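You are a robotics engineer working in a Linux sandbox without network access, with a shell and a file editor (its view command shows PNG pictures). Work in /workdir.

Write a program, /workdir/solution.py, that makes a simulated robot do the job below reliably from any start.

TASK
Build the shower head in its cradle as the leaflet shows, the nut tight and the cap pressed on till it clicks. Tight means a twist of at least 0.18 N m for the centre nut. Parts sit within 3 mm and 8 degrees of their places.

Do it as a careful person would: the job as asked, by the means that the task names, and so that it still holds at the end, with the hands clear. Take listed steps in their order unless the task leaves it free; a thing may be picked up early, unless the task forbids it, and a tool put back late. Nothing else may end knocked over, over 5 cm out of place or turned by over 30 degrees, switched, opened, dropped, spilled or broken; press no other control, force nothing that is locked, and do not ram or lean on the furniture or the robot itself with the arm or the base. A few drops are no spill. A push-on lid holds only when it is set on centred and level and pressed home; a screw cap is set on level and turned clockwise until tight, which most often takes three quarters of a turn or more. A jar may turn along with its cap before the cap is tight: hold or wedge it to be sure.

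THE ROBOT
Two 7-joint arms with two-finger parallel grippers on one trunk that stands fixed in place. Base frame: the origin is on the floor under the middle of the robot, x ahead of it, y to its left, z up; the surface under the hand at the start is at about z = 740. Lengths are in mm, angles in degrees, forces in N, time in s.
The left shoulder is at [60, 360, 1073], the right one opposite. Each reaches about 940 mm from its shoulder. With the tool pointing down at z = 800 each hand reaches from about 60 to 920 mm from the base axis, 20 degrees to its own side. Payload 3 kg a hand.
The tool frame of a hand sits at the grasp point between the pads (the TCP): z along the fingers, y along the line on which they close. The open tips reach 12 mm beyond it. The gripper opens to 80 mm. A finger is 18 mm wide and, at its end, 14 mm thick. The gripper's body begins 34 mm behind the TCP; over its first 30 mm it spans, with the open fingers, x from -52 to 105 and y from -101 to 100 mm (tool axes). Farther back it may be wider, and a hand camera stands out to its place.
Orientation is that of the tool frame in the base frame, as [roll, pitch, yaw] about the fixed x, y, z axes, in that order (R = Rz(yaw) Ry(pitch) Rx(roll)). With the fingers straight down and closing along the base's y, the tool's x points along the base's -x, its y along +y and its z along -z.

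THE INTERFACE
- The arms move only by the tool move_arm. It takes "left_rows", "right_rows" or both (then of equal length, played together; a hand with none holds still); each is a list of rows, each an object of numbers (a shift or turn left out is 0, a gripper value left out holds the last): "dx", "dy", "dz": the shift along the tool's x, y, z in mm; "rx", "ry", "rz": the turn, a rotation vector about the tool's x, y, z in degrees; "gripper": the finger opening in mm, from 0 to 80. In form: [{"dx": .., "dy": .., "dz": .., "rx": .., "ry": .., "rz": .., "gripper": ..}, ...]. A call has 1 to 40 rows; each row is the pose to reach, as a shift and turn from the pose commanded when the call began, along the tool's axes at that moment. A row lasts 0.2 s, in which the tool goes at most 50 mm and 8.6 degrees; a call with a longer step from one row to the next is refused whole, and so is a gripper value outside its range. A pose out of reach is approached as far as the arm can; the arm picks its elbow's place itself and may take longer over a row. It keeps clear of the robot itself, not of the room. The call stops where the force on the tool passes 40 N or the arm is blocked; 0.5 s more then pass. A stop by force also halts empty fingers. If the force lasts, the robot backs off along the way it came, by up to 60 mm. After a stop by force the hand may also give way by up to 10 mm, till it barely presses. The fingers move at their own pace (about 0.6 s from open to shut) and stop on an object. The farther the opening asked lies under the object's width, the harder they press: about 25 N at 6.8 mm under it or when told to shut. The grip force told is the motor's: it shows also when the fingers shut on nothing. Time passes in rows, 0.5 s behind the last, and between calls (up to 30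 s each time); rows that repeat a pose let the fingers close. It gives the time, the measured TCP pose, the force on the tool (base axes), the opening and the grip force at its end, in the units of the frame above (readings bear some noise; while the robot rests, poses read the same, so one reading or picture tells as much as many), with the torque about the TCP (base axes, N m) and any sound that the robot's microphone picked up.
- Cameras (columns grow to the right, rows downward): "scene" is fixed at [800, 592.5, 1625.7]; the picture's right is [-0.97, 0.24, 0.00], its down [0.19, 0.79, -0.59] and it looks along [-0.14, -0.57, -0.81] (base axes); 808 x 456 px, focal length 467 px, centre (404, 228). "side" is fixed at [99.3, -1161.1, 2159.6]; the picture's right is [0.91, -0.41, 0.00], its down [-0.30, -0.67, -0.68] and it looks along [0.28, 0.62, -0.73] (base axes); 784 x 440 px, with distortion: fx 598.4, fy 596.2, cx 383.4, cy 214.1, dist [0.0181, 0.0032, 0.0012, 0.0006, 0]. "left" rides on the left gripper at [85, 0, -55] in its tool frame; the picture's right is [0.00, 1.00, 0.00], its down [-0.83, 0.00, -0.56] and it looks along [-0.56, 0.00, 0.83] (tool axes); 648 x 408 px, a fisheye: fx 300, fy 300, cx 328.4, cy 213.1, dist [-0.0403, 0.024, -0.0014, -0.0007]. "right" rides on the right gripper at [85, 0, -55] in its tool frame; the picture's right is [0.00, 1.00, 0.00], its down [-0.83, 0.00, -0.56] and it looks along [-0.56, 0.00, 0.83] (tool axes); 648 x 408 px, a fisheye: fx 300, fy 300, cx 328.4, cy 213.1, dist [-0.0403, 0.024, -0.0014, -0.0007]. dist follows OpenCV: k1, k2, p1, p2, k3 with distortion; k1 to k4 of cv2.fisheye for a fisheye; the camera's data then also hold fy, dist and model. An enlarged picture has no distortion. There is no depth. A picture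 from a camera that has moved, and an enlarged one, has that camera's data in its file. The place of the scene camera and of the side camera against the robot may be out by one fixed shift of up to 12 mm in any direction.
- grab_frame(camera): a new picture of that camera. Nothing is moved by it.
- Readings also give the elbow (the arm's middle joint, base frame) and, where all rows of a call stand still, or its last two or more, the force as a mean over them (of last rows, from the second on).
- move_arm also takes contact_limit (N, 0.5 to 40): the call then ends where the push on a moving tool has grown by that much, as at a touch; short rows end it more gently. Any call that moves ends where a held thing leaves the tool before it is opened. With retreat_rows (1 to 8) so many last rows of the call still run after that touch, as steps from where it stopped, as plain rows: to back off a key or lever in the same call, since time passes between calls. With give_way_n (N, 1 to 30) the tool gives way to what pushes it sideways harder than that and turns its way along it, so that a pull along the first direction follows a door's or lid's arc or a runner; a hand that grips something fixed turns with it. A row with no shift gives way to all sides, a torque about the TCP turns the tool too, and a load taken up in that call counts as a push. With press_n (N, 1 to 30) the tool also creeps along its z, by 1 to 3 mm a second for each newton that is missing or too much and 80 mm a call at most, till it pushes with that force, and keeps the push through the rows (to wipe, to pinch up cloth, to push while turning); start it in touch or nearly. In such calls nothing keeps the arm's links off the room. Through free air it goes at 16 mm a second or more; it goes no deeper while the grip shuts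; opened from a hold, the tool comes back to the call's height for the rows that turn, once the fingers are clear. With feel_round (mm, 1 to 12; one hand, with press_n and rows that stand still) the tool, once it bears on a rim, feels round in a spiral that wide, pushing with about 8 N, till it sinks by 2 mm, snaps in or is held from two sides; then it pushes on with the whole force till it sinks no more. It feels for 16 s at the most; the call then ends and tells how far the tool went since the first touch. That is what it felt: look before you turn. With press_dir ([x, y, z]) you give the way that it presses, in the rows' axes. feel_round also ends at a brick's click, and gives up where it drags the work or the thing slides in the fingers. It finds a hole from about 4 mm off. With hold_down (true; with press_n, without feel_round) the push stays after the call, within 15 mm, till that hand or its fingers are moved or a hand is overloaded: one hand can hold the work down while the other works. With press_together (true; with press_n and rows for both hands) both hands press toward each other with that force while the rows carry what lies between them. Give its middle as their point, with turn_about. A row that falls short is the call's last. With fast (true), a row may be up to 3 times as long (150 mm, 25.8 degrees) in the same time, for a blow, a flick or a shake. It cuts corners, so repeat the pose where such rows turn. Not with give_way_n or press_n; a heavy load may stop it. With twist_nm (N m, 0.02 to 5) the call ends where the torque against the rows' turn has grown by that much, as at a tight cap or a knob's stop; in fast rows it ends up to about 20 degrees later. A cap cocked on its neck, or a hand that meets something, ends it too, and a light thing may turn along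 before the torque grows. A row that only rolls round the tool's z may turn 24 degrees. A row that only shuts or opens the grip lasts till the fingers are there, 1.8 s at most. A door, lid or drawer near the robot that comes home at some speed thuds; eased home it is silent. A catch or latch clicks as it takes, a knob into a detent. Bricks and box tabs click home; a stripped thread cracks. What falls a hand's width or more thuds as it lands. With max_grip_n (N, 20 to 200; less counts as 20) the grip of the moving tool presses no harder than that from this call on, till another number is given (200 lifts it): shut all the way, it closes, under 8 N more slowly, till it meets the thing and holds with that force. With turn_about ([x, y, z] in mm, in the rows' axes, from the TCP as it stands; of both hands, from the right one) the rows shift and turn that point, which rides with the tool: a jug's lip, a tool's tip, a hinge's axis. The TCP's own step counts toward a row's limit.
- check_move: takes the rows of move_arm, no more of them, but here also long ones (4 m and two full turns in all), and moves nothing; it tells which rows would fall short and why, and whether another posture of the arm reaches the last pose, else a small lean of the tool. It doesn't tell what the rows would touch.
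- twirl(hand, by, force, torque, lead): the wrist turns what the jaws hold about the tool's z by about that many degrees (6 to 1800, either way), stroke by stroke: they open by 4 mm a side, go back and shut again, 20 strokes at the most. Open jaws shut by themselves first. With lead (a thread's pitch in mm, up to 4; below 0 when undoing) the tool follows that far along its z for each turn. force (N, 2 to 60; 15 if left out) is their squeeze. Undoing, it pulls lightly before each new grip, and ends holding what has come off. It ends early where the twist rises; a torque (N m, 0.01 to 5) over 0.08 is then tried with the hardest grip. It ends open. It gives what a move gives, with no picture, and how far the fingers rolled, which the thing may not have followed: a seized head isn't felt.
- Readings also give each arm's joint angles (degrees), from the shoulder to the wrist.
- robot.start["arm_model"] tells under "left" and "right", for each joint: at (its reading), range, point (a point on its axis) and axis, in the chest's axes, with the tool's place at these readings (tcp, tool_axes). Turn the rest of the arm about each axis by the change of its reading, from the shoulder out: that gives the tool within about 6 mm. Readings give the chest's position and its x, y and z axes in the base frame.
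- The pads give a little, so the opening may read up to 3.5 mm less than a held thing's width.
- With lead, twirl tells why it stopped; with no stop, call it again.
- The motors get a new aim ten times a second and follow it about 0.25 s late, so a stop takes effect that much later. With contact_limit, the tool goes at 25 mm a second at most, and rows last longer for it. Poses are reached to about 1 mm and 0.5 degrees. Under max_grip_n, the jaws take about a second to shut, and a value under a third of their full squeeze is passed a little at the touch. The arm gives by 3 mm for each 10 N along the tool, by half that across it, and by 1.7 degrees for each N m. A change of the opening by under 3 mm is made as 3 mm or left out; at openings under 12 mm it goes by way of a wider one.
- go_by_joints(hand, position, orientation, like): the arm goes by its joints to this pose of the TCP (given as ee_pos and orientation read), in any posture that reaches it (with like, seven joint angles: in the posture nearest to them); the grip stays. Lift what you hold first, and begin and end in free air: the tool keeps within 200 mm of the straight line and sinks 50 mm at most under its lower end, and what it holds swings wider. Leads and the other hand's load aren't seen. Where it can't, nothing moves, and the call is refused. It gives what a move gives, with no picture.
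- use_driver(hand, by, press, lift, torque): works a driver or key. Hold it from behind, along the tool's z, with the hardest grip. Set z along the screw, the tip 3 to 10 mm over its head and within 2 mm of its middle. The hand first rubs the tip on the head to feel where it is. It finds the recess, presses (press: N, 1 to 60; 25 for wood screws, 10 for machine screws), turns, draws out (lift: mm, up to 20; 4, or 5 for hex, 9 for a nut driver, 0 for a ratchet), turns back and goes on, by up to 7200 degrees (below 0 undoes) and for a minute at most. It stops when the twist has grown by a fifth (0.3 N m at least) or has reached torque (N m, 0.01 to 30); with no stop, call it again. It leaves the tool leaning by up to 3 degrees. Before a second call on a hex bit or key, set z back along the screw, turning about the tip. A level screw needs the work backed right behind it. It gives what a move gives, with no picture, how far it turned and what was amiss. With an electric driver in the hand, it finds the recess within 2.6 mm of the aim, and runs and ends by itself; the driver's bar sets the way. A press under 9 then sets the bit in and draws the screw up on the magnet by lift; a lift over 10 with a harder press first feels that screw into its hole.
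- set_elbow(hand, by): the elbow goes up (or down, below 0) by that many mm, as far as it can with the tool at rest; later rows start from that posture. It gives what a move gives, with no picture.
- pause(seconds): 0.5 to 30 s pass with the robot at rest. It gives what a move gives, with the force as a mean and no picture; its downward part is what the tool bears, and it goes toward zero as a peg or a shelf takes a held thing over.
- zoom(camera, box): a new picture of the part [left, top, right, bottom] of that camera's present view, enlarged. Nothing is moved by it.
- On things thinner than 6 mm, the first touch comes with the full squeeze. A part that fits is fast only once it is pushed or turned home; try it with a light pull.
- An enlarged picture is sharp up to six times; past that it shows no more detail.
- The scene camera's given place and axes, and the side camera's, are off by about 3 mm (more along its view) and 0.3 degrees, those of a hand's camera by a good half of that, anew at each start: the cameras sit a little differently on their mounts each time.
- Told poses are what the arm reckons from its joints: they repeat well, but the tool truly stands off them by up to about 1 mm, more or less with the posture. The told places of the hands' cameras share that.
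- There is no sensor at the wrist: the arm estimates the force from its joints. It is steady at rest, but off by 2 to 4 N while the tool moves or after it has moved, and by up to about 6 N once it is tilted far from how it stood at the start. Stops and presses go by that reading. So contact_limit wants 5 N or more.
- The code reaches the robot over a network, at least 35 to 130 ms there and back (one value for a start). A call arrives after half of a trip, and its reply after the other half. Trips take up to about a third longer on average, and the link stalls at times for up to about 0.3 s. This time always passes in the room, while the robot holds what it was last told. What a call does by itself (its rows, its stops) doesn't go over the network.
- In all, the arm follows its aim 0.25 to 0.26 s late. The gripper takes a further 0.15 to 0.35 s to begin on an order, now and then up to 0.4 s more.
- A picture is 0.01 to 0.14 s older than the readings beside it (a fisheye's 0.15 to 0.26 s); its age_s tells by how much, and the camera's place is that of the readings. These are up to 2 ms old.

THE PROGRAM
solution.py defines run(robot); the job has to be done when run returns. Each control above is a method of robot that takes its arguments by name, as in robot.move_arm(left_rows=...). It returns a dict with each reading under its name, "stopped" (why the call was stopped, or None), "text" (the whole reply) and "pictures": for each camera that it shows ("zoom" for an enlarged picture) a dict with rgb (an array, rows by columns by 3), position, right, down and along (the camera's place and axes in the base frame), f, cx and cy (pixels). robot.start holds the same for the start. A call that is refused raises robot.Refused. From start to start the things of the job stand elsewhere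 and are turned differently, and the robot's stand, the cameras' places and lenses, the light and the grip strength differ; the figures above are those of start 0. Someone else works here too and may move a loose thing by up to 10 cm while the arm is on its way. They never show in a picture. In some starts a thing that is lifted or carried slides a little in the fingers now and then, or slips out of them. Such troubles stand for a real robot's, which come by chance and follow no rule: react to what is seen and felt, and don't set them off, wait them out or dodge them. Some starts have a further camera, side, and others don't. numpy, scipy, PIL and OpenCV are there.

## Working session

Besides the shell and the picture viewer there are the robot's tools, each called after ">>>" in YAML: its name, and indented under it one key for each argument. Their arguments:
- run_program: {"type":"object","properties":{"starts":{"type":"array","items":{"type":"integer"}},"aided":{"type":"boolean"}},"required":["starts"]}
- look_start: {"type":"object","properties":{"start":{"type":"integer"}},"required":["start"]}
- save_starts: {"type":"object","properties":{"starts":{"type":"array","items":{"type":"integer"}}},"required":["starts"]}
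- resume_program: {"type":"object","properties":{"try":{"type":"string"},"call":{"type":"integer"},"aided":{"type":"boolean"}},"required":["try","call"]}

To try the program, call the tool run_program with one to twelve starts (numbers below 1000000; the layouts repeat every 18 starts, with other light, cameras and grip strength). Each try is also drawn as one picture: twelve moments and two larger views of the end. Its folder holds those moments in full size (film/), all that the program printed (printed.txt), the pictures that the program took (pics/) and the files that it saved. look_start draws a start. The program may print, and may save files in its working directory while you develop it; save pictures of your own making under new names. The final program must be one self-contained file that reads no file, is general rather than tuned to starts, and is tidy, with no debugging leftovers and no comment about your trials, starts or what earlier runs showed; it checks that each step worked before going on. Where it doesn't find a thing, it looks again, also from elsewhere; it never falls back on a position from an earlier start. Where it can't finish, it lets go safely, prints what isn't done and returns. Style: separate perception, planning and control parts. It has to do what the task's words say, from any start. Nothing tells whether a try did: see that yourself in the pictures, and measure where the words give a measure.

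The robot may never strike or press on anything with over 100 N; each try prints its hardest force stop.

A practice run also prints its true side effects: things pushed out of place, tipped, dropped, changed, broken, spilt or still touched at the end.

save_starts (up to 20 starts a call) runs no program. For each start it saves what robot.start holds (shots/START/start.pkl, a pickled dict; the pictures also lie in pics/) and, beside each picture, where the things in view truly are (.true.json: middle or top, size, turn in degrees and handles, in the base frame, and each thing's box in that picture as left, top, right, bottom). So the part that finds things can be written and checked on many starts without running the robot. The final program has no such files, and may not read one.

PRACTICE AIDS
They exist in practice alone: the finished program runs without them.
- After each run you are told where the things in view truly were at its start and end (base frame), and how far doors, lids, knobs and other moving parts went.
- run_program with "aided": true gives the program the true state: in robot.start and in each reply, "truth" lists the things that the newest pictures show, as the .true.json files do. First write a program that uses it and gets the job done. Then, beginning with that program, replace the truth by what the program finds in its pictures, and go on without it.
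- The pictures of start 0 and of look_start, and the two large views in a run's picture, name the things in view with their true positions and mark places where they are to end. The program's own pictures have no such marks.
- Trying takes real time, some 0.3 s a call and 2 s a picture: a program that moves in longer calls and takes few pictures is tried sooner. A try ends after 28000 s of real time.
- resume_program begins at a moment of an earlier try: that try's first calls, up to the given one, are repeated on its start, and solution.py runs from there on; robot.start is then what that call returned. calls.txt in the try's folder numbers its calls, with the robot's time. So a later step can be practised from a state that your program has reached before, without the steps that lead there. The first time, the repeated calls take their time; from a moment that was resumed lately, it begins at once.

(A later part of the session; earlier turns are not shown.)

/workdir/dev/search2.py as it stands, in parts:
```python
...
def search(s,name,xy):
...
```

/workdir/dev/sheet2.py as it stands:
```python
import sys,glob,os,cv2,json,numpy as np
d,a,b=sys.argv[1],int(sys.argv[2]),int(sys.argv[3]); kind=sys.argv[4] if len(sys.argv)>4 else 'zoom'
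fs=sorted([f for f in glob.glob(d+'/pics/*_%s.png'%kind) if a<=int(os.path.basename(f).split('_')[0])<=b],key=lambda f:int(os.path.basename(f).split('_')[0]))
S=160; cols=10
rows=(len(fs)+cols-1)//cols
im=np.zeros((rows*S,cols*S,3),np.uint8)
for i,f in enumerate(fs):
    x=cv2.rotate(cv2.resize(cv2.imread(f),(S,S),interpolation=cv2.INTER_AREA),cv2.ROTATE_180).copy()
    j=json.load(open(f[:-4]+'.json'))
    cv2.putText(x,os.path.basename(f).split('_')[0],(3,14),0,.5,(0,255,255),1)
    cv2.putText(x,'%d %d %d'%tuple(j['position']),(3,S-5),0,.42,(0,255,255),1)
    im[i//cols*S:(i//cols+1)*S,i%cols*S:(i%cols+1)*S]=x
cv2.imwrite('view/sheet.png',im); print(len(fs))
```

>>> run_program:
  starts: [344897,870134,460255,817642,780772,525135]

```text
start 344897: the program ran to its end; ended at 1113 s after 614 calls; force stops 0; side effects: none; picture: runs/065_start344897/film.png
truly, at the start (base frame, mm): white strainer middle [604.0, -471.0, 744.0], turned 143.0 degrees; flow limiter middle [830.0, -23.0, 744.0], turned 65.0 degrees; rubber seal middle [635.0, 145.0, 753.0], turned -90.0 degrees; pod carrier middle [812.0, 127.0, 757.0], turned 2.0 degrees; rain pod middle [617.0, -368.0, 750.0], turned -22.0 degrees; mist pod middle [526.0, -356.0, 750.0], turned -82.0 degrees; rain pod middle [560.0, -284.0, 750.0], turned -65.0 degrees; mist pod middle [728.0, -342.0, 750.0], turned -2.0 degrees; rain pod middle [680.0, -405.0, 750.0], turned -33.0 degrees; mist pod middle [616.0, -175.0, 750.0], turned -142.0 degrees; pulse turbine middle [684.0, -231.0, 745.0], turned -50.0 degrees; spray face middle [869.0, -374.0, 750.0], turned 86.0 degrees; centre nut middle [639.0, 290.0, 746.0], turned -167.0 degrees; trim cap middle [740.0, 330.0, 748.0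], turned 61.0 degrees; shower housing middle [700.0, -50.0, 796.0], turned -90.0 degrees
truly, at the end (base frame, mm): white strainer middle [700.0, -51.0, 793.0], turned 176.0 degrees; flow limiter middle [700.0, -51.0, 802.0], turned 56.0 degrees; rubber seal middle [700.0, -50.0, 804.0], turned -87.0 degrees; pod carrier middle [700.0, -51.0, 814.0], turned -30.0 degrees; rain pod middle [655.0, -52.0, 821.0], turned 7.0 degrees; mist pod middle [746.0, -52.0, 821.0], turned -62.0 degrees; rain pod middle [723.0, -91.0, 821.0], turned -52.0 degrees; mist pod middle [677.0, -12.0, 821.0], turned 17.0 degrees; rain pod middle [723.0, -12.0, 821.0], turned -3.0 degrees; mist pod middle [677.0, -91.0, 821.0], turned -140.0 degrees; pulse turbine middle [700.0, -51.0, 816.0], turned -44.0 degrees; spray face middle [700.0, -51.0, 825.0], turned 150.0 degrees; centre nut middle [700.0, -51.0, 841.0], turned -72.0 degrees; trim cap middle [700.0, -51.0, 844.0], turned 32.0 degrees
The shower head is built.

start 870134: the program ran to its end; ended at 955 s after 563 calls; force stops 0; side effects: none; picture: runs/065_start870134/film.png
truly, at the start (base frame, mm): white strainer middle [474.0, 78.0, 744.0], turned 1.0 degrees; flow limiter middle [411.0, 39.0, 744.0], turned -79.0 degrees; rubber seal middle [585.0, 295.0, 753.0], turned -90.0 degrees; pod carrier middle [765.0, 295.0, 757.0], turned -90.0 degrees; rain pod middle [648.0, -20.0, 750.0], turned 115.0 degrees; mist pod middle [565.0, -62.0, 750.0], turned 112.0 degrees; rain pod middle [586.0, -138.0, 750.0], turned 117.0 degrees; mist pod middle [579.0, -199.0, 750.0], turned -111.0 degrees; rain pod middle [653.0, -275.0, 750.0], turned 96.0 degrees; mist pod middle [477.0, -224.0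, 750.0], turned -57.0 degrees; pulse turbine middle [658.0, -127.0, 745.0], turned 37.0 degrees; spray face middle [796.0, -156.0, 755.0], turned 95.0 degrees; centre nut middle [704.0, 425.0, 746.0], turned -167.0 degrees; trim cap middle [813.0, 461.0, 748.0], turned -125.0 degrees; shower housing middle [650.0, 100.0, 796.0], turned -90.0 degrees
truly, at the end (base frame, mm): white strainer middle [649.0, 100.0, 793.0], turned -27.0 degrees; flow limiter middle [649.0, 99.0, 802.0], turned -57.0 degrees; rubber seal middle [649.0, 99.0, 804.0], turned -65.0 degrees; pod carrier middle [650.0, 99.0, 814.0], turned -91.0 degrees; rain pod middle [671.0, 59.0, 821.0], turned 151.0 degrees; mist pod middle [626.0, 59.0, 821.0], turned 118.0 degrees; rain pod middle [604.0, 100.0, 821.0], turned 139.0 degrees; mist pod middle [627.0, 139.0, 821.0], turned -86.0 degrees; rain pod middle [673.0, 138.0, 821.0], turned 120.0 degrees; mist pod middle [695.0, 99.0, 821.0], turned -36.0 degrees; pulse turbine middle [649.0, 99.0, 816.0], turned 72.0 degrees; spray face middle [650.0, 100.0, 825.0], turned 89.0 degrees; centre nut middle [649.0, 99.0, 841.0], turned -78.0 degrees; trim cap middle [649.0, 99.0, 843.0], turned -157.0 degrees
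Trying again: the rain pod isn't where it was seen.
The shower head is built.

start 460255: the program ran to its end; ended at 1050 s after 568 calls; force stops 0; side effects: none; picture: runs/065_start460255/film.png
truly, at the start (base frame, mm): white strainer middle [782.0, 20.0, 744.0], turned -132.0 degrees; flow limiter middle [497.0, 93.0, 744.0], turned -111.0 degrees; rubber seal middle [585.0, 245.0, 753.0], turned -90.0 degrees; pod carrier middle [765.0, 245.0, 757.0], turned -90.0 degrees; rain pod middle [517.0, -19.0, 750.0], turned -93.0 degrees; mist pod middle [821.0, -64.0, 750.0], turned 99.0 degrees; rain pod middle [643.0, -162.0, 750.0], turned -35.0 degrees; mist pod middle [802.0, 96.0, 750.0], turned 95.0 degrees; rain pod middle [588.0, -217.0, 750.0], turned 161.0 degrees; mist pod middle [387.0, -6.0, 750.0], turned 118.0 degrees; pulse turbine middle [505.0, -252.0, 745.0], turned 41.0 degrees; spray face middle [858.0, -305.0, 750.0], turned 91.0 degrees; centre nut middle [531.0, 406.0, 746.0], turned -20.0 degrees; trim cap middle [650.0, 376.0, 748.0], turned 46.0 degrees; shower housing middle [650.0, 50.0, 796.0], turned -90.0 degrees
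truly, at the end (base frame, mm): white strainer middle [649.0, 49.0, 793.0], turned -153.0 degrees; flow limiter middle [649.0, 50.0, 802.0], turned -129.0 degrees; rubber seal middle [649.0, 51.0, 804.0], turned -149.0 degrees; pod carrier middle [649.0, 49.0, 814.0], turned -89.0 degrees; rain pod middle [672.0, 10.0, 821.0], turned -82.0 degrees; mist pod middle [626.0, 9.0, 821.0], turned 109.0 degrees; rain pod middle [604.0, 49.0, 821.0], turned -14.0 degrees; mist pod middle [626.0, 89.0, 821.0], turned 57.0 degrees; rain pod middle [672.0, 89.0, 821.0], turned -176.0 degrees; mist pod middle [695.0, 50.0, 821.0], turned 106.0 degrees; pulse turbine middle [649.0, 49.0, 816.0], turned 43.0 degrees; spray face middle [649.0, 50.0, 825.0], turned 150.0 degrees; centre nut middle [650.0, 50.0, 841.0], turned 64.0 degrees; trim cap middle [650.0, 50.0, 844.0], turned 15.0 degrees
The shower head is built.

start 817642: the program ran to its end; ended at 1086 s after 619 calls; force stops 0; side effects: none; picture: runs/065_start817642/film.png
truly, at the start (base frame, mm): white strainer middle [641.0, 101.0, 744.0], turned -19.0 degrees; flow limiter middle [867.0, -30.0, 744.0], turned -170.0 degrees; rubber seal middle [585.0, 95.0, 753.0], turned -90.0 degrees; pod carrier middle [754.0, 147.0, 756.0], turned 92.0 degrees; rain pod middle [730.0, -469.0, 750.0], turned 142.0 degrees; mist pod middle [807.0, -459.0, 750.0], turned -131.0 degrees; rain pod middle [377.0, -339.0, 750.0], turned 171.0 degrees; mist pod middle [336.0, -258.0, 750.0], turned -59.0 degrees; rain pod middle [490.0, -15.0, 750.0], turned -88.0 degrees; mist pod middle [893.0, -469.0, 750.0], turned 14.0 degrees; pulse turbine middle [924.0, -332.0, 745.0], turned -107.0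 degrees; spray face middle [782.0, -331.0, 757.0], turned -97.0 degrees; centre nut middle [639.0, 318.0, 746.0], turned -43.0 degrees; trim cap middle [607.0, 239.0, 748.0], turned 121.0 degrees; shower housing middle [650.0, -100.0, 796.0], turned -90.0 degrees
truly, at the end (base frame, mm): rubber seal middle [651.0, -100.0, 804.0], turned -113.0 degrees; pod carrier middle [649.0, -101.0, 814.0], turned 89.0 degrees; rain pod middle [673.0, -62.0, 821.0], turned 176.0 degrees; mist pod middle [695.0, -102.0, 821.0], turned -100.0 degrees; rain pod middle [604.0, -100.0, 821.0], turned -166.0 degrees; mist pod middle [627.0, -61.0, 821.0], turned -32.0 degrees; rain pod middle [671.0, -141.0, 821.0], turned -121.0 degrees; mist pod middle [625.0, -140.0, 821.0], turned 51.0 degrees; pulse turbine middle [649.0, -101.0, 816.0], turned 154.0 degrees; spray face middle [649.0, -100.0, 825.0], turned -91.0 degrees; centre nut middle [650.0, -100.0, 841.0], turned 38.0 degrees; trim cap middle [650.0, -100.0, 844.0], turned 97.0 degrees
The shower head is built.

start 780772: the program ran to its end; ended at 968 s after 575 calls; force stops 0; side effects: none; picture: runs/065_start780772/film.png
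truly, at the start (base frame, mm): white strainer middle [482.0, -38.0, 744.0], turned 130.0 degrees; flow limiter middle [490.0, -136.0, 744.0], turned 71.0 degrees; rubber seal middle [585.0, 95.0, 753.0], turned -90.0 degrees; pod carrier middle [765.0, 95.0, 757.0], turned -90.0 degrees; rain pod middle [812.0, -67.0, 750.0], turned -172.0 degrees; mist pod middle [409.0, -145.0, 750.0], turned 60.0 degrees; rain pod middle [543.0, -335.0, 750.0], turned -9.0 degrees; mist pod middle [669.0, -344.0, 750.0], turned 104.0 degrees; rain pod middle [596.0, -295.0, 750.0], turned -92.0 degrees; mist pod middle [569.0, -474.0, 750.0], turned -162.0 degrees; pulse turbine middle [742.0, -482.0, 745.0], turned -177.0 degrees; spray face middle [820.0, -436.0, 755.0], turned -154.0 degrees; centre nut middle [628.0, 327.0, 746.0], turned 142.0 degrees; trim cap middle [760.0, -13.0, 748.0], turned -2.0 degrees; shower housing middle [650.0, -100.0, 796.0], turned -90.0 degrees
truly, at the end (base frame, mm): white strainer middle [651.0, -100.0, 793.0], turned 87.0 degrees; flow limiter middle [651.0, -100.0, 802.0], turned 79.0 degrees; rubber seal middle [650.0, -100.0, 804.0], turned -79.0 degrees; pod carrier middle [650.0, -101.0, 814.0], turned -91.0 degrees; rain pod middle [672.0, -141.0, 821.0], turned 95.0 degrees; mist pod middle [626.0, -140.0, 821.0], turned 47.0 degrees; rain pod middle [674.0, -61.0, 821.0], turned 13.0 degrees; mist pod middle [628.0, -60.0, 821.0], turned 122.0 degrees; rain pod middle [604.0, -100.0, 821.0], turned -80.0 degrees; mist pod middle [695.0, -102.0, 821.0], turned -125.0 degrees; spray face middle [650.0, -100.0, 825.0], turned -151.0 degrees; centre nut middle [650.0, -100.0, 841.0], turned -135.0 degrees; trim cap middle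 [651.0, -100.0, 844.0], turned -120.0 degrees
The shower head is built.

start 525135: the program ran to its end; ended at 1096 s after 631 calls; force stops 0; side effects: none; picture: runs/065_start525135/film.png
truly, at the start (base frame, mm): white strainer middle [819.0, -40.0, 744.0], turned -58.0 degrees; flow limiter middle [615.0, -166.0, 744.0], turned 70.0 degrees; rubber seal middle [585.0, 195.0, 753.0], turned -90.0 degrees; pod carrier middle [765.0, 195.0, 757.0], turned -90.0 degrees; rain pod middle [462.0, -309.0, 750.0], turned 161.0 degrees; mist pod middle [517.0, -429.0, 750.0], turned 17.0 degrees; rain pod middle [538.0, -127.0, 750.0], turned -49.0 degrees; mist pod middle [595.0, -408.0, 750.0], turned 124.0 degrees; rain pod middle [459.0, -190.0, 750.0], turned -110.0 degrees; mist pod middle [833.0, -386.0, 750.0], turned -84.0 degrees; pulse turbine middle [601.0, -255.0, 745.0], turned -149.0 degrees; spray face middle [676.0, -229.0, 760.0], turned -109.0 degrees; centre nut middle [760.0, 334.0, 746.0], turned -166.0 degrees; trim cap middle [689.0, 332.0, 748.0], turned 27.0 degrees; shower housing middle [650.0, 0.0, 796.0], turned -90.0 degrees
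truly, at the end (base frame, mm): white strainer middle [650.0, 0.0, 793.0], turned -13.0 degrees; flow limiter middle [650.0, 0.0, 802.0], turned 80.0 degrees; rubber seal middle [650.0, 0.0, 804.0], turned -74.0 degrees; pod carrier middle [650.0, -1.0, 814.0], turned -91.0 degrees; rain pod middle [673.0, 39.0, 821.0], turned -177.0 degrees; mist pod middle [696.0, -1.0, 821.0], turned 50.0 degrees; rain pod middle [672.0, -41.0, 821.0], turned -50.0 degrees; mist pod middle [628.0, 39.0, 821.0], turned 170.0 degrees; rain pod middle [604.0, -1.0, 821.0], turned -91.0 degrees; mist pod middle [626.0, -40.0, 821.0], turned -58.0 degrees; pulse turbine middle [650.0, -1.0, 816.0], turned -134.0 degrees; spray face middle [651.0, 0.0, 825.0], turned -151.0 degrees; centre nut middle [650.0, 0.0, 841.0], turned -81.0 degrees; trim cap middle [650.0, 0.0, 843.0], turned -1.0 degrees
Trying again: the fingers didn't close on the strainer.
The shower head is built.
```

```bash
cd /workdir; python3 dev/sheet2.py runs/065_start817642 60 330; cp view/sheet.png view/s1.png; python3 dev/sheet2.py runs/065_start780772 290 400; cp view/sheet.png view/s2.png; python3 dev/sheet2.py runs/065_start525135 60 200;  python3 -c "
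import cv2,numpy as np
cv2.imwrite('view/sheet.png',np.vstack([cv2.imread('view/s1.png'),cv2.imread('view/s2.png'),cv2.imread('view/sheet.png')]))"; sed -n 70,95p runs/065_start525135/calls.txt | cut -c1-260
```

```text
25
13
11
70 118.9 s move_arm
71 122.9 s move_arm
72 130.3 s move_arm
73 130.4 s zoom
74 130.6 s zoom
75 134.1 s move_arm
76 134.2 s zoom
77 134.4 s zoom
78 138.2 s move_arm
79 140.2 s go_by_joints
80 141.7 s move_arm
81 141.8 s grab_frame
82 143.8 s move_arm
83 143.8 s grab_frame
84 145.2 s move_arm
85 145.3 s grab_frame
86 147.5 s move_arm
87 147.6 s grab_frame
88 149.0 s move_arm
89 149.1 s grab_frame
90 150.9 s move_arm
91 151.0 s grab_frame
92 153.2 s move_arm
93 154.7 s move_arm
94 154.8 s grab_frame
95 156.6 s move_arm
```

View /workdir/view/sheet.png

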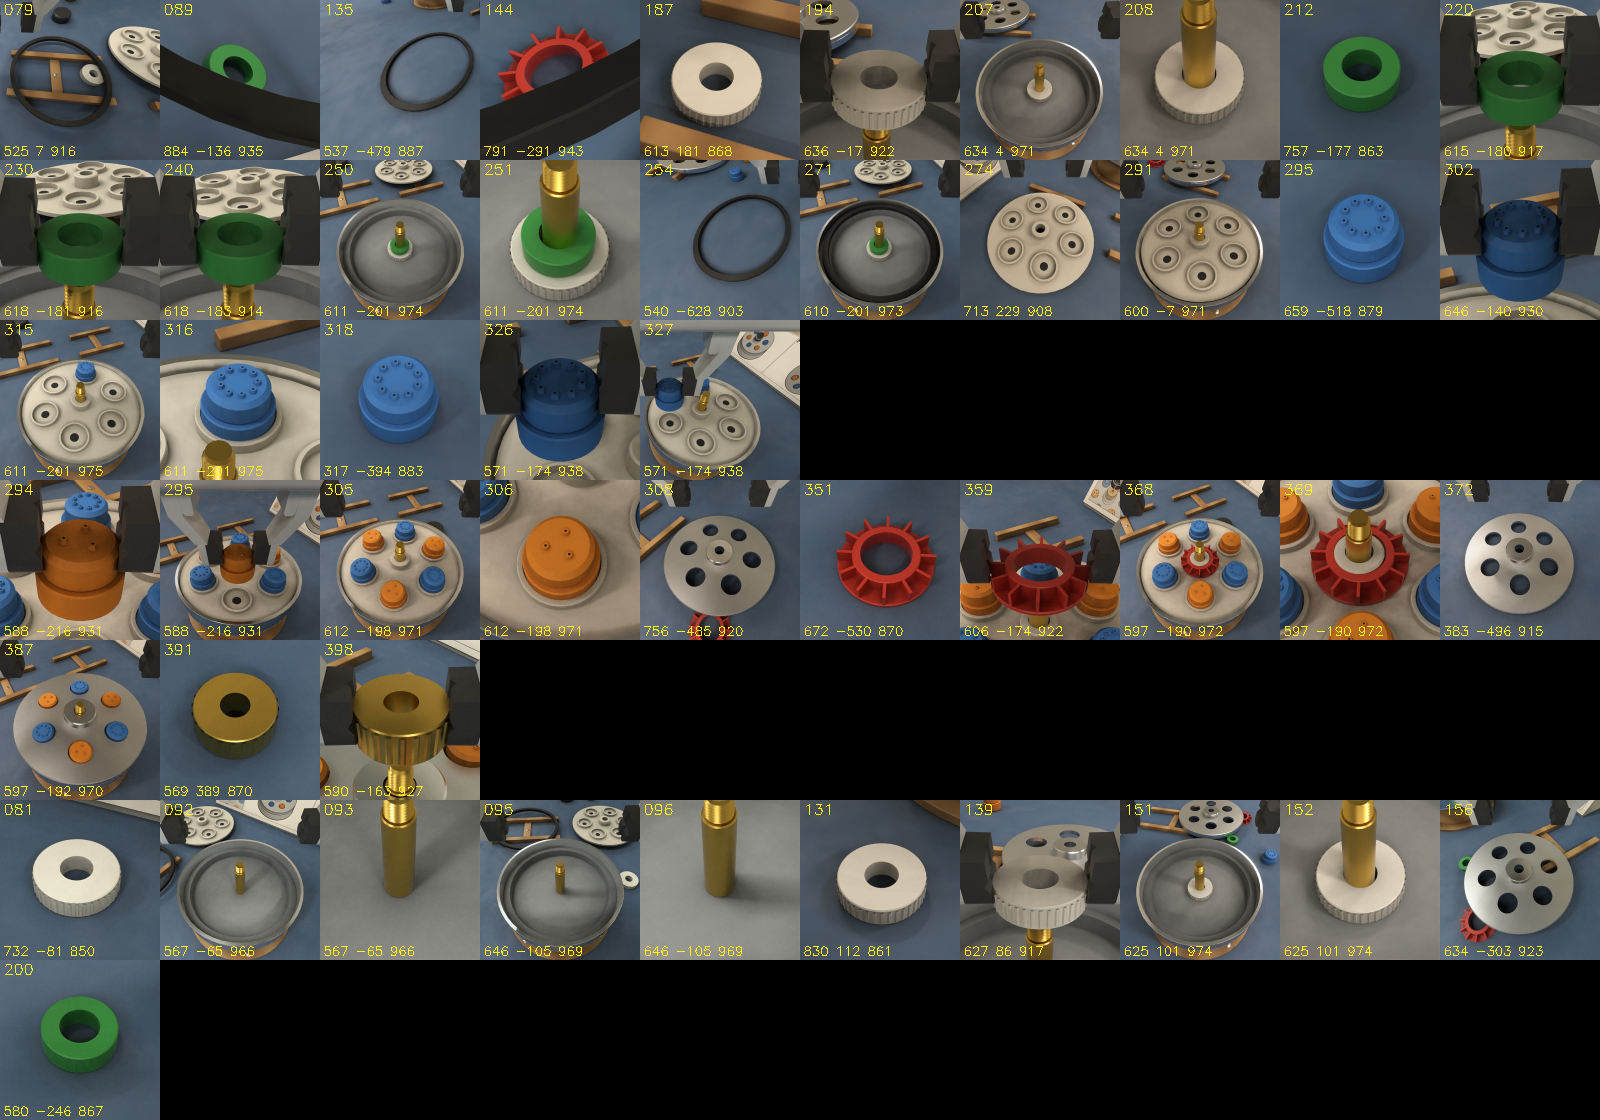

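```bash
cd /workdir; python3 - <<'EOF'
import random,glob,re
used={int(re.search(r'start(\d+)',d).group(1)) for d in glob.glob('runs/*start*')}|{int(d.split('/')[-1]) for d in glob.glob('shots/*') if d.split('/')[-1].isdigit()}
r=random.SystemRandom()
out=[]
for lay in (0,1,8,9,11,12,15,16,None,None,None,None):
    while True:
        n=r.randrange(1000,1000000)
        if n not in used and (lay is None or n%18==lay): out.append(n); break
print(out,[n%18 for n in out])
EOF
```

```text
[17082, 498241, 742796, 867465, 303365, 12198, 263247, 574990, 799999, 749000, 138448, 388073] [0, 1, 8, 9, 11, 12, 15, 16, 7, 2, 10, 11]
```

>>> run_program:
  starts: [17082,498241,742796,867465,303365,12198]

```text
start 17082: the program ran to its end; ended at 1110 s after 626 calls; force stops 0; side effects: none; picture: runs/066_start17082/film.png
truly, at the start (base frame, mm): white strainer middle [442.0, -160.0, 744.0], turned -35.0 degrees; flow limiter middle [535.0, -279.0, 744.0], turned 124.0 degrees; rubber seal middle [585.0, 195.0, 753.0], turned -90.0 degrees; pod carrier middle [769.0, 183.0, 757.0], turned 177.0 degrees; rain pod middle [633.0, -140.0, 750.0], turned -41.0 degrees; mist pod middle [695.0, -151.0, 750.0], turned 25.0 degrees; rain pod middle [529.0, -50.0, 750.0], turned -95.0 degrees; mist pod middle [799.0, -56.0, 750.0], turned -168.0 degrees; rain pod middle [534.0, -179.0, 750.0], turned -86.0 degrees; mist pod middle [854.0, -237.0, 750.0], turned -92.0 degrees; pulse turbine middle [500.0, -365.0, 745.0], turned -149.0 degrees; spray face middle [710.0, -369.0, 750.0], turned 166.0 degrees; centre nut middle [481.0, 69.0, 746.0], turned -39.0 degrees; trim cap middle [734.0, 359.0, 748.0], turned -24.0 degrees; shower housing middle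 [650.0, 0.0, 796.0], turned -90.0 degrees
truly, at the end (base frame, mm): white strainer middle [651.0, -1.0, 793.0], turned -31.0 degrees; flow limiter middle [651.0, -1.0, 802.0], turned 147.0 degrees; rubber seal middle [650.0, -1.0, 804.0], turned -74.0 degrees; pod carrier middle [650.0, -1.0, 814.0], turned -151.0 degrees; rain pod middle [605.0, 0.0, 821.0], turned -36.0 degrees; mist pod middle [697.0, -2.0, 821.0], turned 23.0 degrees; rain pod middle [673.0, -42.0, 821.0], turned 169.0 degrees; mist pod middle [627.0, -41.0, 821.0], turned 120.0 degrees; rain pod middle [675.0, 38.0, 821.0], turned -73.0 degrees; mist pod middle [628.0, 39.0, 821.0], turned -47.0 degrees; pulse turbine middle [651.0, -2.0, 816.0], turned -133.0 degrees; spray face middle [651.0, 0.0, 825.0], turned -152.0 degrees; centre nut middle [650.0, -1.0, 841.0], turned 79.0 degrees; trim cap middle [650.0, -1.0, 843.0], turned -52.0 degrees
Trying again: the pod carrier slipped out of the left hand.
Trying again: the fingers didn't close on the trim cap.
The shower head is built.

start 498241: the program ran to its end; ended at 1129 s after 630 calls; force stops 0; side effects: none; picture: runs/066_start498241/film.png
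truly, at the start (base frame, mm): white strainer middle [513.0, 79.0, 744.0], turned -133.0 degrees; flow limiter middle [862.0, 55.0, 744.0], turned 107.0 degrees; rubber seal middle [585.0, 195.0, 753.0], turned -90.0 degrees; pod carrier middle [749.0, 291.0, 759.0], turned -90.0 degrees; rain pod middle [631.0, -188.0, 750.0], turned 95.0 degrees; mist pod middle [557.0, -328.0, 750.0], turned -21.0 degrees; rain pod middle [558.0, -446.0, 750.0], turned -66.0 degrees; mist pod middle [484.0, -216.0, 750.0], turned -108.0 degrees; rain pod middle [784.0, 8.0, 750.0], turned -40.0 degrees; mist pod middle [521.0, -97.0, 750.0], turned -112.0 degrees; pulse turbine middle [889.0, -362.0, 745.0], turned -94.0 degrees; spray face middle [761.0, -263.0, 758.0], turned 97.0 degrees; trim cap middle [573.0, 379.0, 748.0], turned -136.0 degrees; shower housing middle [650.0, 0.0, 796.0], turned -90.0 degrees
truly, at the end (base frame, mm): white strainer middle [649.0, 1.0, 793.0], turned -155.0 degrees; flow limiter middle [649.0, 1.0, 802.0], turned -174.0 degrees; rubber seal middle [648.0, 1.0, 804.0], turned -15.0 degrees; pod carrier middle [649.0, 0.0, 814.0], turned -90.0 degrees; rain pod middle [603.0, 1.0, 821.0], turned 124.0 degrees; mist pod middle [695.0, 0.0, 821.0], turned 6.0 degrees; rain pod middle [672.0, 40.0, 821.0], turned -24.0 degrees; mist pod middle [627.0, 40.0, 821.0], turned -93.0 degrees; rain pod middle [671.0, -39.0, 821.0], turned -33.0 degrees; mist pod middle [626.0, -39.0, 821.0], turned -107.0 degrees; pulse turbine middle [649.0, 0.0, 816.0], turned -52.0 degrees; spray face middle [650.0, 2.0, 825.0], turned 89.0 degrees; centre nut middle [649.0, 1.0, 841.0], turned -53.0 degrees; trim cap middle [649.0, 1.0, 843.0], turned -170.0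 degrees
The shower head is built.

start 742796: the program ran to its end; ended at 948 s after 516 calls; force stops 0; side effects: none; picture: runs/066_start742796/film.png
truly, at the start (base frame, mm): white strainer middle [572.0, -40.0, 744.0], turned -88.0 degrees; flow limiter middle [468.0, -25.0, 744.0], turned -134.0 degrees; rubber seal middle [585.0, 295.0, 753.0], turned -90.0 degrees; pod carrier middle [765.0, 295.0, 757.0], turned -90.0 degrees; rain pod middle [575.0, -184.0, 750.0], turned 117.0 degrees; mist pod middle [473.0, 118.0, 750.0], turned -8.0 degrees; rain pod middle [635.0, -274.0, 750.0], turned -92.0 degrees; mist pod middle [417.0, 83.0, 750.0], turned 50.0 degrees; rain pod middle [630.0, -203.0, 750.0], turned -13.0 degrees; mist pod middle [720.0, -222.0, 750.0], turned 14.0 degrees; pulse turbine middle [839.0, -265.0, 745.0], turned -147.0 degrees; spray face middle [701.0, -79.0, 755.0], turned -90.0 degrees; centre nut middle [621.0, 432.0, 746.0], turned -142.0 degrees; trim cap middle [595.0, 549.0, 748.0], turned -133.0 degrees; shower housing middle [650.0, 100.0, 796.0], turned -90.0 degrees
truly, at the end (base frame, mm): white strainer middle [649.0, 99.0, 793.0], turned -82.0 degrees; flow limiter middle [650.0, 100.0, 802.0], turned -136.0 degrees; rubber seal middle [649.0, 100.0, 804.0], turned -65.0 degrees; pod carrier middle [648.0, 99.0, 814.0], turned -90.0 degrees; rain pod middle [603.0, 99.0, 821.0], turned 135.0 degrees; mist pod middle [626.0, 139.0, 821.0], turned -20.0 degrees; rain pod middle [672.0, 139.0, 821.0], turned -62.0 degrees; mist pod middle [626.0, 60.0, 821.0], turned 62.0 degrees; rain pod middle [671.0, 59.0, 821.0], turned 3.0 degrees; mist pod middle [694.0, 99.0, 821.0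], turned 44.0 degrees; pulse turbine middle [648.0, 100.0, 816.0], turned -82.0 degrees; spray face middle [649.0, 99.0, 825.0], turned -90.0 degrees; centre nut middle [649.0, 99.0, 841.0], turned -58.0 degrees; trim cap middle [649.0, 99.0, 843.0], turned -177.0 degrees
The shower head is built.

start 867465: the program ran to its end; ended at 1025 s after 580 calls; force stops 0; side effects: none; picture: runs/066_start867465/film.png
truly, at the start (base frame, mm): white strainer middle [646.0, 80.0, 744.0], turned -114.0 degrees; flow limiter middle [532.0, -430.0, 744.0], turned -172.0 degrees; rubber seal middle [585.0, 145.0, 753.0], turned -90.0 degrees; pod carrier middle [774.0, 188.0, 757.0], turned 82.0 degrees; rain pod middle [487.0, -20.0, 750.0], turned -126.0 degrees; mist pod middle [739.0, -407.0, 750.0], turned 54.0 degrees; rain pod middle [410.0, -129.0, 750.0], turned 154.0 degrees; mist pod middle [564.0, -214.0, 750.0], turned -147.0 degrees; rain pod middle [522.0, -356.0, 750.0], turned 115.0 degrees; mist pod middle [515.0, -292.0, 750.0], turned -121.0 degrees; pulse turbine middle [642.0, -197.0, 745.0], turned -46.0 degrees; spray face middle [774.0, -271.0, 759.0], turned -94.0 degrees; centre nut middle [627.0, 256.0, 746.0], turned 58.0 degrees; trim cap middle [501.0, 260.0, 748.0], turned 96.0 degrees; shower housing middle [650.0, -50.0, 796.0], turned -90.0 degrees
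truly, at the end (base frame, mm): white strainer middle [651.0, -51.0, 793.0], turned -116.0 degrees; flow limiter middle [651.0, -51.0, 802.0], turned -136.0 degrees; rubber seal middle [651.0, -51.0, 804.0], turned -107.0 degrees; pod carrier middle [651.0, -51.0, 814.0], turned 89.0 degrees; rain pod middle [673.0, -91.0, 821.0], turned 177.0 degrees; mist pod middle [697.0, -52.0, 821.0], turned 80.0 degrees; rain pod middle [605.0, -51.0, 821.0], turned 146.0 degrees; mist pod middle [627.0, -91.0, 821.0], turned -144.0 degrees; rain pod middle [674.0, -12.0, 821.0], turned 142.0 degrees; mist pod middle [628.0, -11.0, 821.0], turned -90.0 degrees; pulse turbine middle [651.0, -51.0, 816.0], turned -82.0 degrees; spray face middle [651.0, -51.0, 825.0], turned -91.0 degrees; centre nut middle [651.0, -51.0, 841.0], turned 149.0 degrees; trim cap middle [651.0, -51.0, 843.0], turned 76.0 degrees
Trying again: the spray face isn't where it was seen.
The shower head is built.

start 303365: the program ran to its end; ended at 913 s after 519 calls; force stops 0; side effects: none; picture: runs/066_start303365/film.png
truly, at the start (base frame, mm): white strainer middle [409.0, -50.0, 744.0], turned -7.0 degrees; flow limiter middle [517.0, -145.0, 744.0], turned -53.0 degrees; rubber seal middle [585.0, 198.0, 753.0], turned -91.0 degrees; pod carrier middle [765.0, 195.0, 757.0], turned -90.0 degrees; rain pod middle [588.0, -304.0, 750.0], turned -17.0 degrees; mist pod middle [513.0, -89.0, 750.0], turned 123.0 degrees; rain pod middle [358.0, -365.0, 750.0], turned -128.0 degrees; mist pod middle [478.0, -318.0, 750.0], turned -176.0 degrees; rain pod middle [613.0, -209.0, 750.0], turned 112.0 degrees; mist pod middle [507.0, -404.0, 750.0], turned -70.0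 degrees; pulse turbine middle [694.0, -360.0, 745.0], turned -175.0 degrees; spray face middle [759.0, -272.0, 757.0], turned 28.0 degrees; centre nut middle [596.0, 335.0, 746.0], turned -5.0 degrees; trim cap middle [843.0, 318.0, 748.0], turned -60.0 degrees; shower housing middle [650.0, 0.0, 796.0], turned -90.0 degrees
truly, at the end (base frame, mm): white strainer middle [649.0, -1.0, 793.0], turned -14.0 degrees; flow limiter middle [649.0, -1.0, 802.0], turned -47.0 degrees; rubber seal middle [650.0, 0.0, 804.0], turned -80.0 degrees; pod carrier middle [649.0, -1.0, 814.0], turned -89.0 degrees; rain pod middle [672.0, 39.0, 821.0], turned 10.0 degrees; mist pod middle [627.0, -41.0, 821.0], turned 118.0 degrees; rain pod middle [603.0, -1.0, 821.0], turned -71.0 degrees; mist pod middle [626.0, 39.0, 821.0], turned -138.0 degrees; rain pod middle [672.0, -41.0, 821.0], turned 126.0 degrees; mist pod middle [695.0, 0.0, 821.0], turned -42.0 degrees; pulse turbine middle [649.0, -1.0, 816.0], turned -155.0 degrees; spray face middle [650.0, 0.0, 825.0], turned 30.0 degrees; centre nut middle [650.0, -1.0, 841.0], turned 82.0 degrees; trim cap middle [650.0, -1.0, 844.0], turned -88.0 degrees
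The shower head is built.

start 12198: the program ran to its end; ended at 1067 s after 563 calls; force stops 0; side effects: none; picture: runs/066_start12198/film.png
truly, at the start (base frame, mm): white strainer middle [567.0, 55.0, 744.0], turned -84.0 degrees; flow limiter middle [634.0, 43.0, 744.0], turned 117.0 degrees; rubber seal middle [685.0, 195.0, 753.0], turned -90.0 degrees; pod carrier middle [865.0, 195.0, 757.0], turned -90.0 degrees; rain pod middle [880.0, -48.0, 750.0], turned 8.0 degrees; mist pod middle [578.0, -408.0, 750.0], turned 105.0 degrees; rain pod middle [662.0, -157.0, 750.0], turned 143.0 degrees; mist pod middle [725.0, -401.0, 750.0], turned -136.0 degrees; rain pod middle [633.0, -100.0, 750.0], turned 177.0 degrees; mist pod middle [482.0, -63.0, 750.0], turned 156.0 degrees; pulse turbine middle [746.0, -262.0, 745.0], turned -97.0 degrees; spray face middle [912.0, -304.0, 755.0], turned 20.0 degrees; centre nut middle [838.0, 430.0, 746.0], turned -2.0 degrees; trim cap middle [569.0, 394.0, 748.0], turned 126.0 degrees; shower housing middle [750.0, 0.0, 796.0], turned -90.0 degrees
truly, at the end (base frame, mm): white strainer middle [749.0, 1.0, 793.0], turned -79.0 degrees; flow limiter middle [750.0, 0.0, 802.0], turned -137.0 degrees; rubber seal middle [749.0, 0.0, 804.0], turned -166.0 degrees; pod carrier middle [749.0, 0.0, 814.0], turned -90.0 degrees; rain pod middle [772.0, -39.0, 821.0], turned 75.0 degrees; mist pod middle [795.0, 0.0, 821.0], turned 113.0 degrees; rain pod middle [772.0, 40.0, 821.0], turned 156.0 degrees; mist pod middle [726.0, 40.0, 821.0], turned -92.0 degrees; rain pod middle [703.0, 0.0, 821.0], turned 179.0 degrees; mist pod middle [726.0, -39.0, 821.0], turned 145.0 degrees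; pulse turbine middle [749.0, 1.0, 816.0], turned -91.0 degrees; spray face middle [750.0, 1.0, 825.0], turned -30.0 degrees; centre nut middle [749.0, 1.0, 841.0], turned 83.0 degrees; trim cap middle [749.0, 1.0, 843.0], turned 96.0 degrees
The shower head is built.
```

>>> run_program:
  starts: [263247,574990,799999,749000,138448,388073]

```text
start 263247: the program ran to its end; ended at 1488 s after 785 calls; force stops 0; side effects: none; picture: runs/067_start263247/film.png
truly, at the start (base frame, mm): white strainer middle [845.0, -405.0, 744.0], turned -15.0 degrees; flow limiter middle [491.0, -6.0, 744.0], turned 3.0 degrees; rubber seal middle [635.0, 95.0, 753.0], turned -90.0 degrees; pod carrier middle [536.0, 328.0, 747.0], turned -115.0 degrees; rain pod middle [564.0, -138.0, 750.0], turned -162.0 degrees; mist pod middle [825.0, -127.0, 750.0], turned -37.0 degrees; rain pod middle [556.0, -397.0, 750.0], turned -103.0 degrees; mist pod middle [444.0, -260.0, 750.0], turned -36.0 degrees; rain pod middle [674.0, -261.0, 750.0], turned -120.0 degrees; mist pod middle [647.0, -375.0, 750.0], turned 62.0 degrees; pulse turbine middle [700.0, -447.0, 745.0], turned 4.0 degrees; spray face middle [845.0, -485.0, 754.0], turned 124.0 degrees; centre nut middle [820.0, -38.0, 746.0], turned 30.0 degrees; trim cap middle [818.0, 280.0, 748.0], turned 164.0 degrees; shower housing middle [700.0, -100.0, 796.0], turned -90.0 degrees
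truly, at the end (base frame, mm): white strainer middle [700.0, -101.0, 793.0], turned 10.0 degrees; flow limiter middle [699.0, -101.0, 802.0], turned -13.0 degrees; rubber seal middle [700.0, -100.0, 804.0], turned 173.0 degrees; pod carrier middle [699.0, -101.0, 814.0], turned -151.0 degrees; rain pod middle [722.0, -141.0, 821.0], turned -153.0 degrees; mist pod middle [676.0, -140.0, 821.0], turned -49.0 degrees; rain pod middle [723.0, -62.0, 821.0], turned -75.0 degrees; mist pod middle [677.0, -61.0, 821.0], turned -29.0 degrees; rain pod middle [653.0, -100.0, 821.0], turned -107.0 degrees; mist pod middle [745.0, -102.0, 821.0], turned 86.0 degrees; pulse turbine middle [699.0, -101.0, 816.0], turned 27.0 degrees; spray face middle [700.0, -100.0, 825.0], turned -151.0 degrees; centre nut middle [699.0, -100.0, 841.0], turned -90.0 degrees; trim cap middle [699.0, -100.0, 843.0], turned 136.0 degrees
Trying again: the mist pod slipped out of the right hand.
Trying again: the spray face slipped out of the right hand.
The shower head is built.

start 574990: the program ran to its end; ended at 1277 s after 667 calls; force stops 0; side effects: none; picture: runs/067_start574990/film.png
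truly, at the start (base frame, mm): white strainer middle [585.0, -294.0, 744.0], turned -76.0 degrees; flow limiter middle [858.0, 28.0, 744.0], turned -74.0 degrees; rubber seal middle [635.0, 145.0, 753.0], turned -90.0 degrees; pod carrier middle [828.0, 178.0, 757.0], turned 119.0 degrees; rain pod middle [402.0, -229.0, 750.0], turned 147.0 degrees; mist pod middle [831.0, -55.0, 750.0], turned -61.0 degrees; rain pod middle [689.0, -216.0, 750.0], turned -116.0 degrees; mist pod middle [560.0, 3.0, 750.0], turned 57.0 degrees; rain pod middle [793.0, -173.0, 750.0], turned 79.0 degrees; mist pod middle [564.0, -53.0, 750.0], turned -139.0 degrees; pulse turbine middle [592.0, -481.0, 745.0], turned -73.0 degrees; spray face middle [756.0, -491.0, 750.0], turned -29.0 degrees; centre nut middle [530.0, 298.0, 746.0], turned 19.0 degrees; trim cap middle [701.0, 340.0, 748.0], turned 139.0 degrees; shower housing middle [700.0, -50.0, 796.0], turned -90.0 degrees
truly, at the end (base frame, mm): white strainer middle [700.0, -50.0, 793.0], turned -61.0 degrees; flow limiter middle [699.0, -49.0, 802.0], turned -98.0 degrees; rubber seal middle [700.0, -49.0, 804.0], turned -59.0 degrees; pod carrier middle [699.0, -50.0, 814.0], turned 89.0 degrees; rain pod middle [723.0, -10.0, 821.0], turned 153.0 degrees; mist pod middle [745.0, -50.0, 821.0], turned 36.0 degrees; rain pod middle [653.0, -49.0, 821.0], turned -107.0 degrees; mist pod middle [676.0, -9.0, 821.0], turned 35.0 degrees; rain pod middle [721.0, -89.0, 821.0], turned 55.0 degrees; mist pod middle [676.0, -89.0, 821.0], turned -108.0 degrees; pulse turbine middle [699.0, -49.0, 816.0], turned 16.0 degrees; spray face middle [700.0, -49.0, 825.0], turned -31.0 degrees; centre nut middle [700.0, -50.0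, 841.0], turned 112.0 degrees; trim cap middle [700.0, -50.0, 843.0], turned 110.0 degrees
The shower head is built.

start 799999: the program ran to its end; ended at 1002 s after 547 calls; force stops 0; side effects: none; picture: runs/067_start799999/film.png
truly, at the start (base frame, mm): white strainer middle [519.0, -63.0, 744.0], turned 106.0 degrees; flow limiter middle [791.0, -48.0, 744.0], turned -75.0 degrees; rubber seal middle [585.0, 195.0, 753.0], turned -90.0 degrees; pod carrier middle [765.0, 195.0, 757.0], turned -90.0 degrees; rain pod middle [597.0, -330.0, 750.0], turned -120.0 degrees; mist pod middle [637.0, -261.0, 750.0], turned -117.0 degrees; rain pod middle [534.0, -210.0, 750.0], turned 138.0 degrees; mist pod middle [518.0, -459.0, 750.0], turned -165.0 degrees; rain pod middle [442.0, -6.0, 750.0], turned 60.0 degrees; mist pod middle [474.0, -334.0, 750.0], turned 177.0 degrees; pulse turbine middle [389.0, -204.0, 745.0], turned 75.0 degrees; spray face middle [756.0, -471.0, 750.0], turned 63.0 degrees; centre nut middle [569.0, 392.0, 746.0], turned 65.0 degrees; trim cap middle [837.0, 405.0, 748.0], turned 64.0 degrees; shower housing middle [650.0, 0.0, 796.0], turned -90.0 degrees
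truly, at the end (base frame, mm): white strainer middle [650.0, -1.0, 793.0], turned 65.0 degrees; rubber seal middle [650.0, -1.0, 804.0], turned -74.0 degrees; pod carrier middle [651.0, -1.0, 814.0], turned -90.0 degrees; rain pod middle [673.0, 39.0, 821.0], turned -89.0 degrees; mist pod middle [627.0, -41.0, 821.0], turned -105.0 degrees; rain pod middle [605.0, -1.0, 821.0], turned 147.0 degrees; mist pod middle [697.0, -1.0, 821.0], turned -116.0 degrees; rain pod middle [673.0, -41.0, 821.0], turned 43.0 degrees; mist pod middle [627.0, 38.0, 821.0], turned -141.0 degrees; pulse turbine middle [650.0, -1.0, 816.0], turned 63.0 degrees; spray face middle [650.0, 0.0, 825.0], turned 90.0 degrees; centre nut middle [650.0, -1.0, 841.0], turned 144.0 degrees; trim cap middle [650.0, -1.0, 843.0], turned 28.0 degrees
Trying again: the fingers didn't close on the strainer.
The shower head is built.

start 749000: the program ran to its end; ended at 1001 s after 567 calls; force stops 2, the hardest at 40 N; side effects: none; picture: runs/067_start749000/film.png
truly, at the start (base frame, mm): white strainer middle [446.0, 104.0, 744.0], turned -146.0 degrees; flow limiter middle [474.0, -266.0, 744.0], turned 49.0 degrees; rubber seal middle [585.0, 245.0, 753.0], turned -90.0 degrees; pod carrier middle [629.0, 433.0, 747.0], turned -12.0 degrees; rain pod middle [623.0, -64.0, 750.0], turned 2.0 degrees; mist pod middle [380.0, -64.0, 750.0], turned -56.0 degrees; rain pod middle [517.0, -16.0, 750.0], turned -180.0 degrees; mist pod middle [799.0, 35.0, 750.0], turned 22.0 degrees; rain pod middle [536.0, -92.0, 750.0], turned 87.0 degrees; mist pod middle [732.0, -63.0, 750.0], turned -167.0 degrees; pulse turbine middle [802.0, -60.0, 745.0], turned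 177.0 degrees; spray face middle [677.0, -332.0, 750.0], turned 154.0 degrees; centre nut middle [532.0, 30.0, 746.0], turned 10.0 degrees; trim cap middle [760.0, 338.0, 748.0], turned 2.0 degrees; shower housing middle [650.0, 50.0, 796.0], turned -90.0 degrees
truly, at the end (base frame, mm): white strainer middle [650.0, 50.0, 793.0], turned -143.0 degrees; flow limiter middle [651.0, 50.0, 802.0], turned 67.0 degrees; rubber seal middle [649.0, 50.0, 804.0], turned -72.0 degrees; pod carrier middle [651.0, 50.0, 814.0], turned -32.0 degrees; rain pod middle [672.0, 9.0, 821.0], turned 52.0 degrees; mist pod middle [696.0, 48.0, 821.0], turned -69.0 degrees; rain pod middle [604.0, 51.0, 821.0], turned -160.0 degrees; mist pod middle [626.0, 11.0, 821.0], turned 151.0 degrees; rain pod middle [674.0, 88.0, 821.0], turned 95.0 degrees; mist pod middle [629.0, 90.0, 821.0], turned -173.0 degrees; pulse turbine middle [651.0, 50.0, 816.0], turned -149.0 degrees; spray face middle [651.0, 50.0, 825.0], turned 148.0 degrees; centre nut middle [650.0, 50.0, 841.0], turned -59.0 degrees; trim cap middle [651.0, 49.0, 844.0], turned -23.0 degrees
The shower head is built.

start 138448: the program ran to its end; ended at 1138 s after 640 calls; force stops 0; side effects: none; picture: runs/067_start138448/film.png
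truly, at the start (base frame, mm): white strainer middle [641.0, 101.0, 744.0], turned -19.0 degrees; flow limiter middle [867.0, -30.0, 744.0], turned -170.0 degrees; rubber seal middle [585.0, 95.0, 753.0], turned -90.0 degrees; pod carrier middle [754.0, 147.0, 756.0], turned 92.0 degrees; rain pod middle [730.0, -469.0, 750.0], turned 142.0 degrees; mist pod middle [807.0, -459.0, 750.0], turned -131.0 degrees; rain pod middle [377.0, -339.0, 750.0], turned 171.0 degrees; mist pod middle [336.0, -258.0, 750.0], turned -59.0 degrees; rain pod middle [490.0, -15.0, 750.0], turned -88.0 degrees; mist pod middle [893.0, -469.0, 750.0], turned 14.0 degrees; pulse turbine middle [924.0, -332.0, 745.0], turned -107.0 degrees; spray face middle [782.0, -331.0, 757.0], turned -97.0 degrees; centre nut middle [639.0, 318.0, 746.0], turned -43.0 degrees; trim cap middle [607.0, 239.0, 748.0], turned 121.0 degrees; shower housing middle [650.0, -100.0, 796.0], turned -90.0 degrees
truly, at the end (base frame, mm): white strainer middle [649.0, -101.0, 793.0], turned -29.0 degrees; flow limiter middle [649.0, -100.0, 802.0], turned 175.0 degrees; rubber seal middle [649.0, -101.0, 804.0], turned -115.0 degrees; pod carrier middle [649.0, -101.0, 814.0], turned 90.0 degrees; rain pod middle [673.0, -62.0, 821.0], turned 176.0 degrees; mist pod middle [695.0, -101.0, 821.0], turned -99.0 degrees; rain pod middle [603.0, -101.0, 821.0], turned -166.0 degrees; mist pod middle [626.0, -61.0, 821.0], turned -45.0 degrees; rain pod middle [672.0, -141.0, 821.0], turned -126.0 degrees; mist pod middle [626.0, -141.0, 821.0], turned 63.0 degrees; pulse turbine middle [650.0, -101.0, 816.0], turned -66.0 degrees; spray face middle [650.0, -100.0, 825.0], turned -90.0 degrees; centre nut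 middle [649.0, -101.0, 841.0], turned 37.0 degrees; trim cap middle [650.0, -101.0, 844.0], turned 98.0 degrees
The shower head is built.

start 388073: the program ran to its end; ended at 1021 s after 568 calls; force stops 0; side effects: none; picture: runs/067_start388073/film.png
truly, at the start (base frame, mm): white strainer middle [409.0, -50.0, 744.0], turned -7.0 degrees; flow limiter middle [517.0, -145.0, 744.0], turned -53.0 degrees; rubber seal middle [585.0, 198.0, 753.0], turned -91.0 degrees; pod carrier middle [765.0, 195.0, 757.0], turned -90.0 degrees; rain pod middle [588.0, -304.0, 750.0], turned -17.0 degrees; mist pod middle [513.0, -89.0, 750.0], turned 123.0 degrees; rain pod middle [358.0, -365.0, 750.0], turned -128.0 degrees; mist pod middle [478.0, -318.0, 750.0], turned -176.0 degrees; rain pod middle [613.0, -209.0, 750.0], turned 112.0 degrees; mist pod middle [507.0, -404.0, 750.0], turned -70.0 degrees; pulse turbine middle [694.0, -360.0, 745.0], turned -175.0 degrees; spray face middle [759.0, -272.0, 757.0], turned 28.0 degrees; centre nut middle [596.0, 335.0, 746.0], turned -5.0 degrees; trim cap middle [843.0, 318.0, 748.0], turned -60.0 degrees; shower housing middle [650.0, 0.0, 796.0], turned -90.0 degrees
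truly, at the end (base frame, mm): white strainer middle [650.0, 0.0, 793.0], turned -16.0 degrees; flow limiter middle [651.0, 1.0, 802.0], turned -48.0 degrees; rubber seal middle [650.0, 2.0, 804.0], turned -82.0 degrees; pod carrier middle [650.0, 0.0, 814.0], turned -93.0 degrees; rain pod middle [674.0, 40.0, 821.0], turned 8.0 degrees; mist pod middle [625.0, -38.0, 821.0], turned 110.0 degrees; rain pod middle [603.0, 2.0, 821.0], turned -74.0 degrees; mist pod middle [629.0, 41.0, 821.0], turned -180.0 degrees; rain pod middle [671.0, -40.0, 821.0], turned 123.0 degrees; mist pod middle [696.0, -2.0, 821.0], turned -49.0 degrees; pulse turbine middle [650.0, 0.0, 816.0], turned -159.0 degrees; spray face middle [650.0, 1.0, 825.0], turned 27.0 degrees; centre nut middle [650.0, 1.0, 841.0], turned 81.0 degrees; trim cap middle [650.0, 1.0, 843.0], turned -89.0 degrees
Trying again: the fingers didn't close on the mist pod.
The shower head is built.
```

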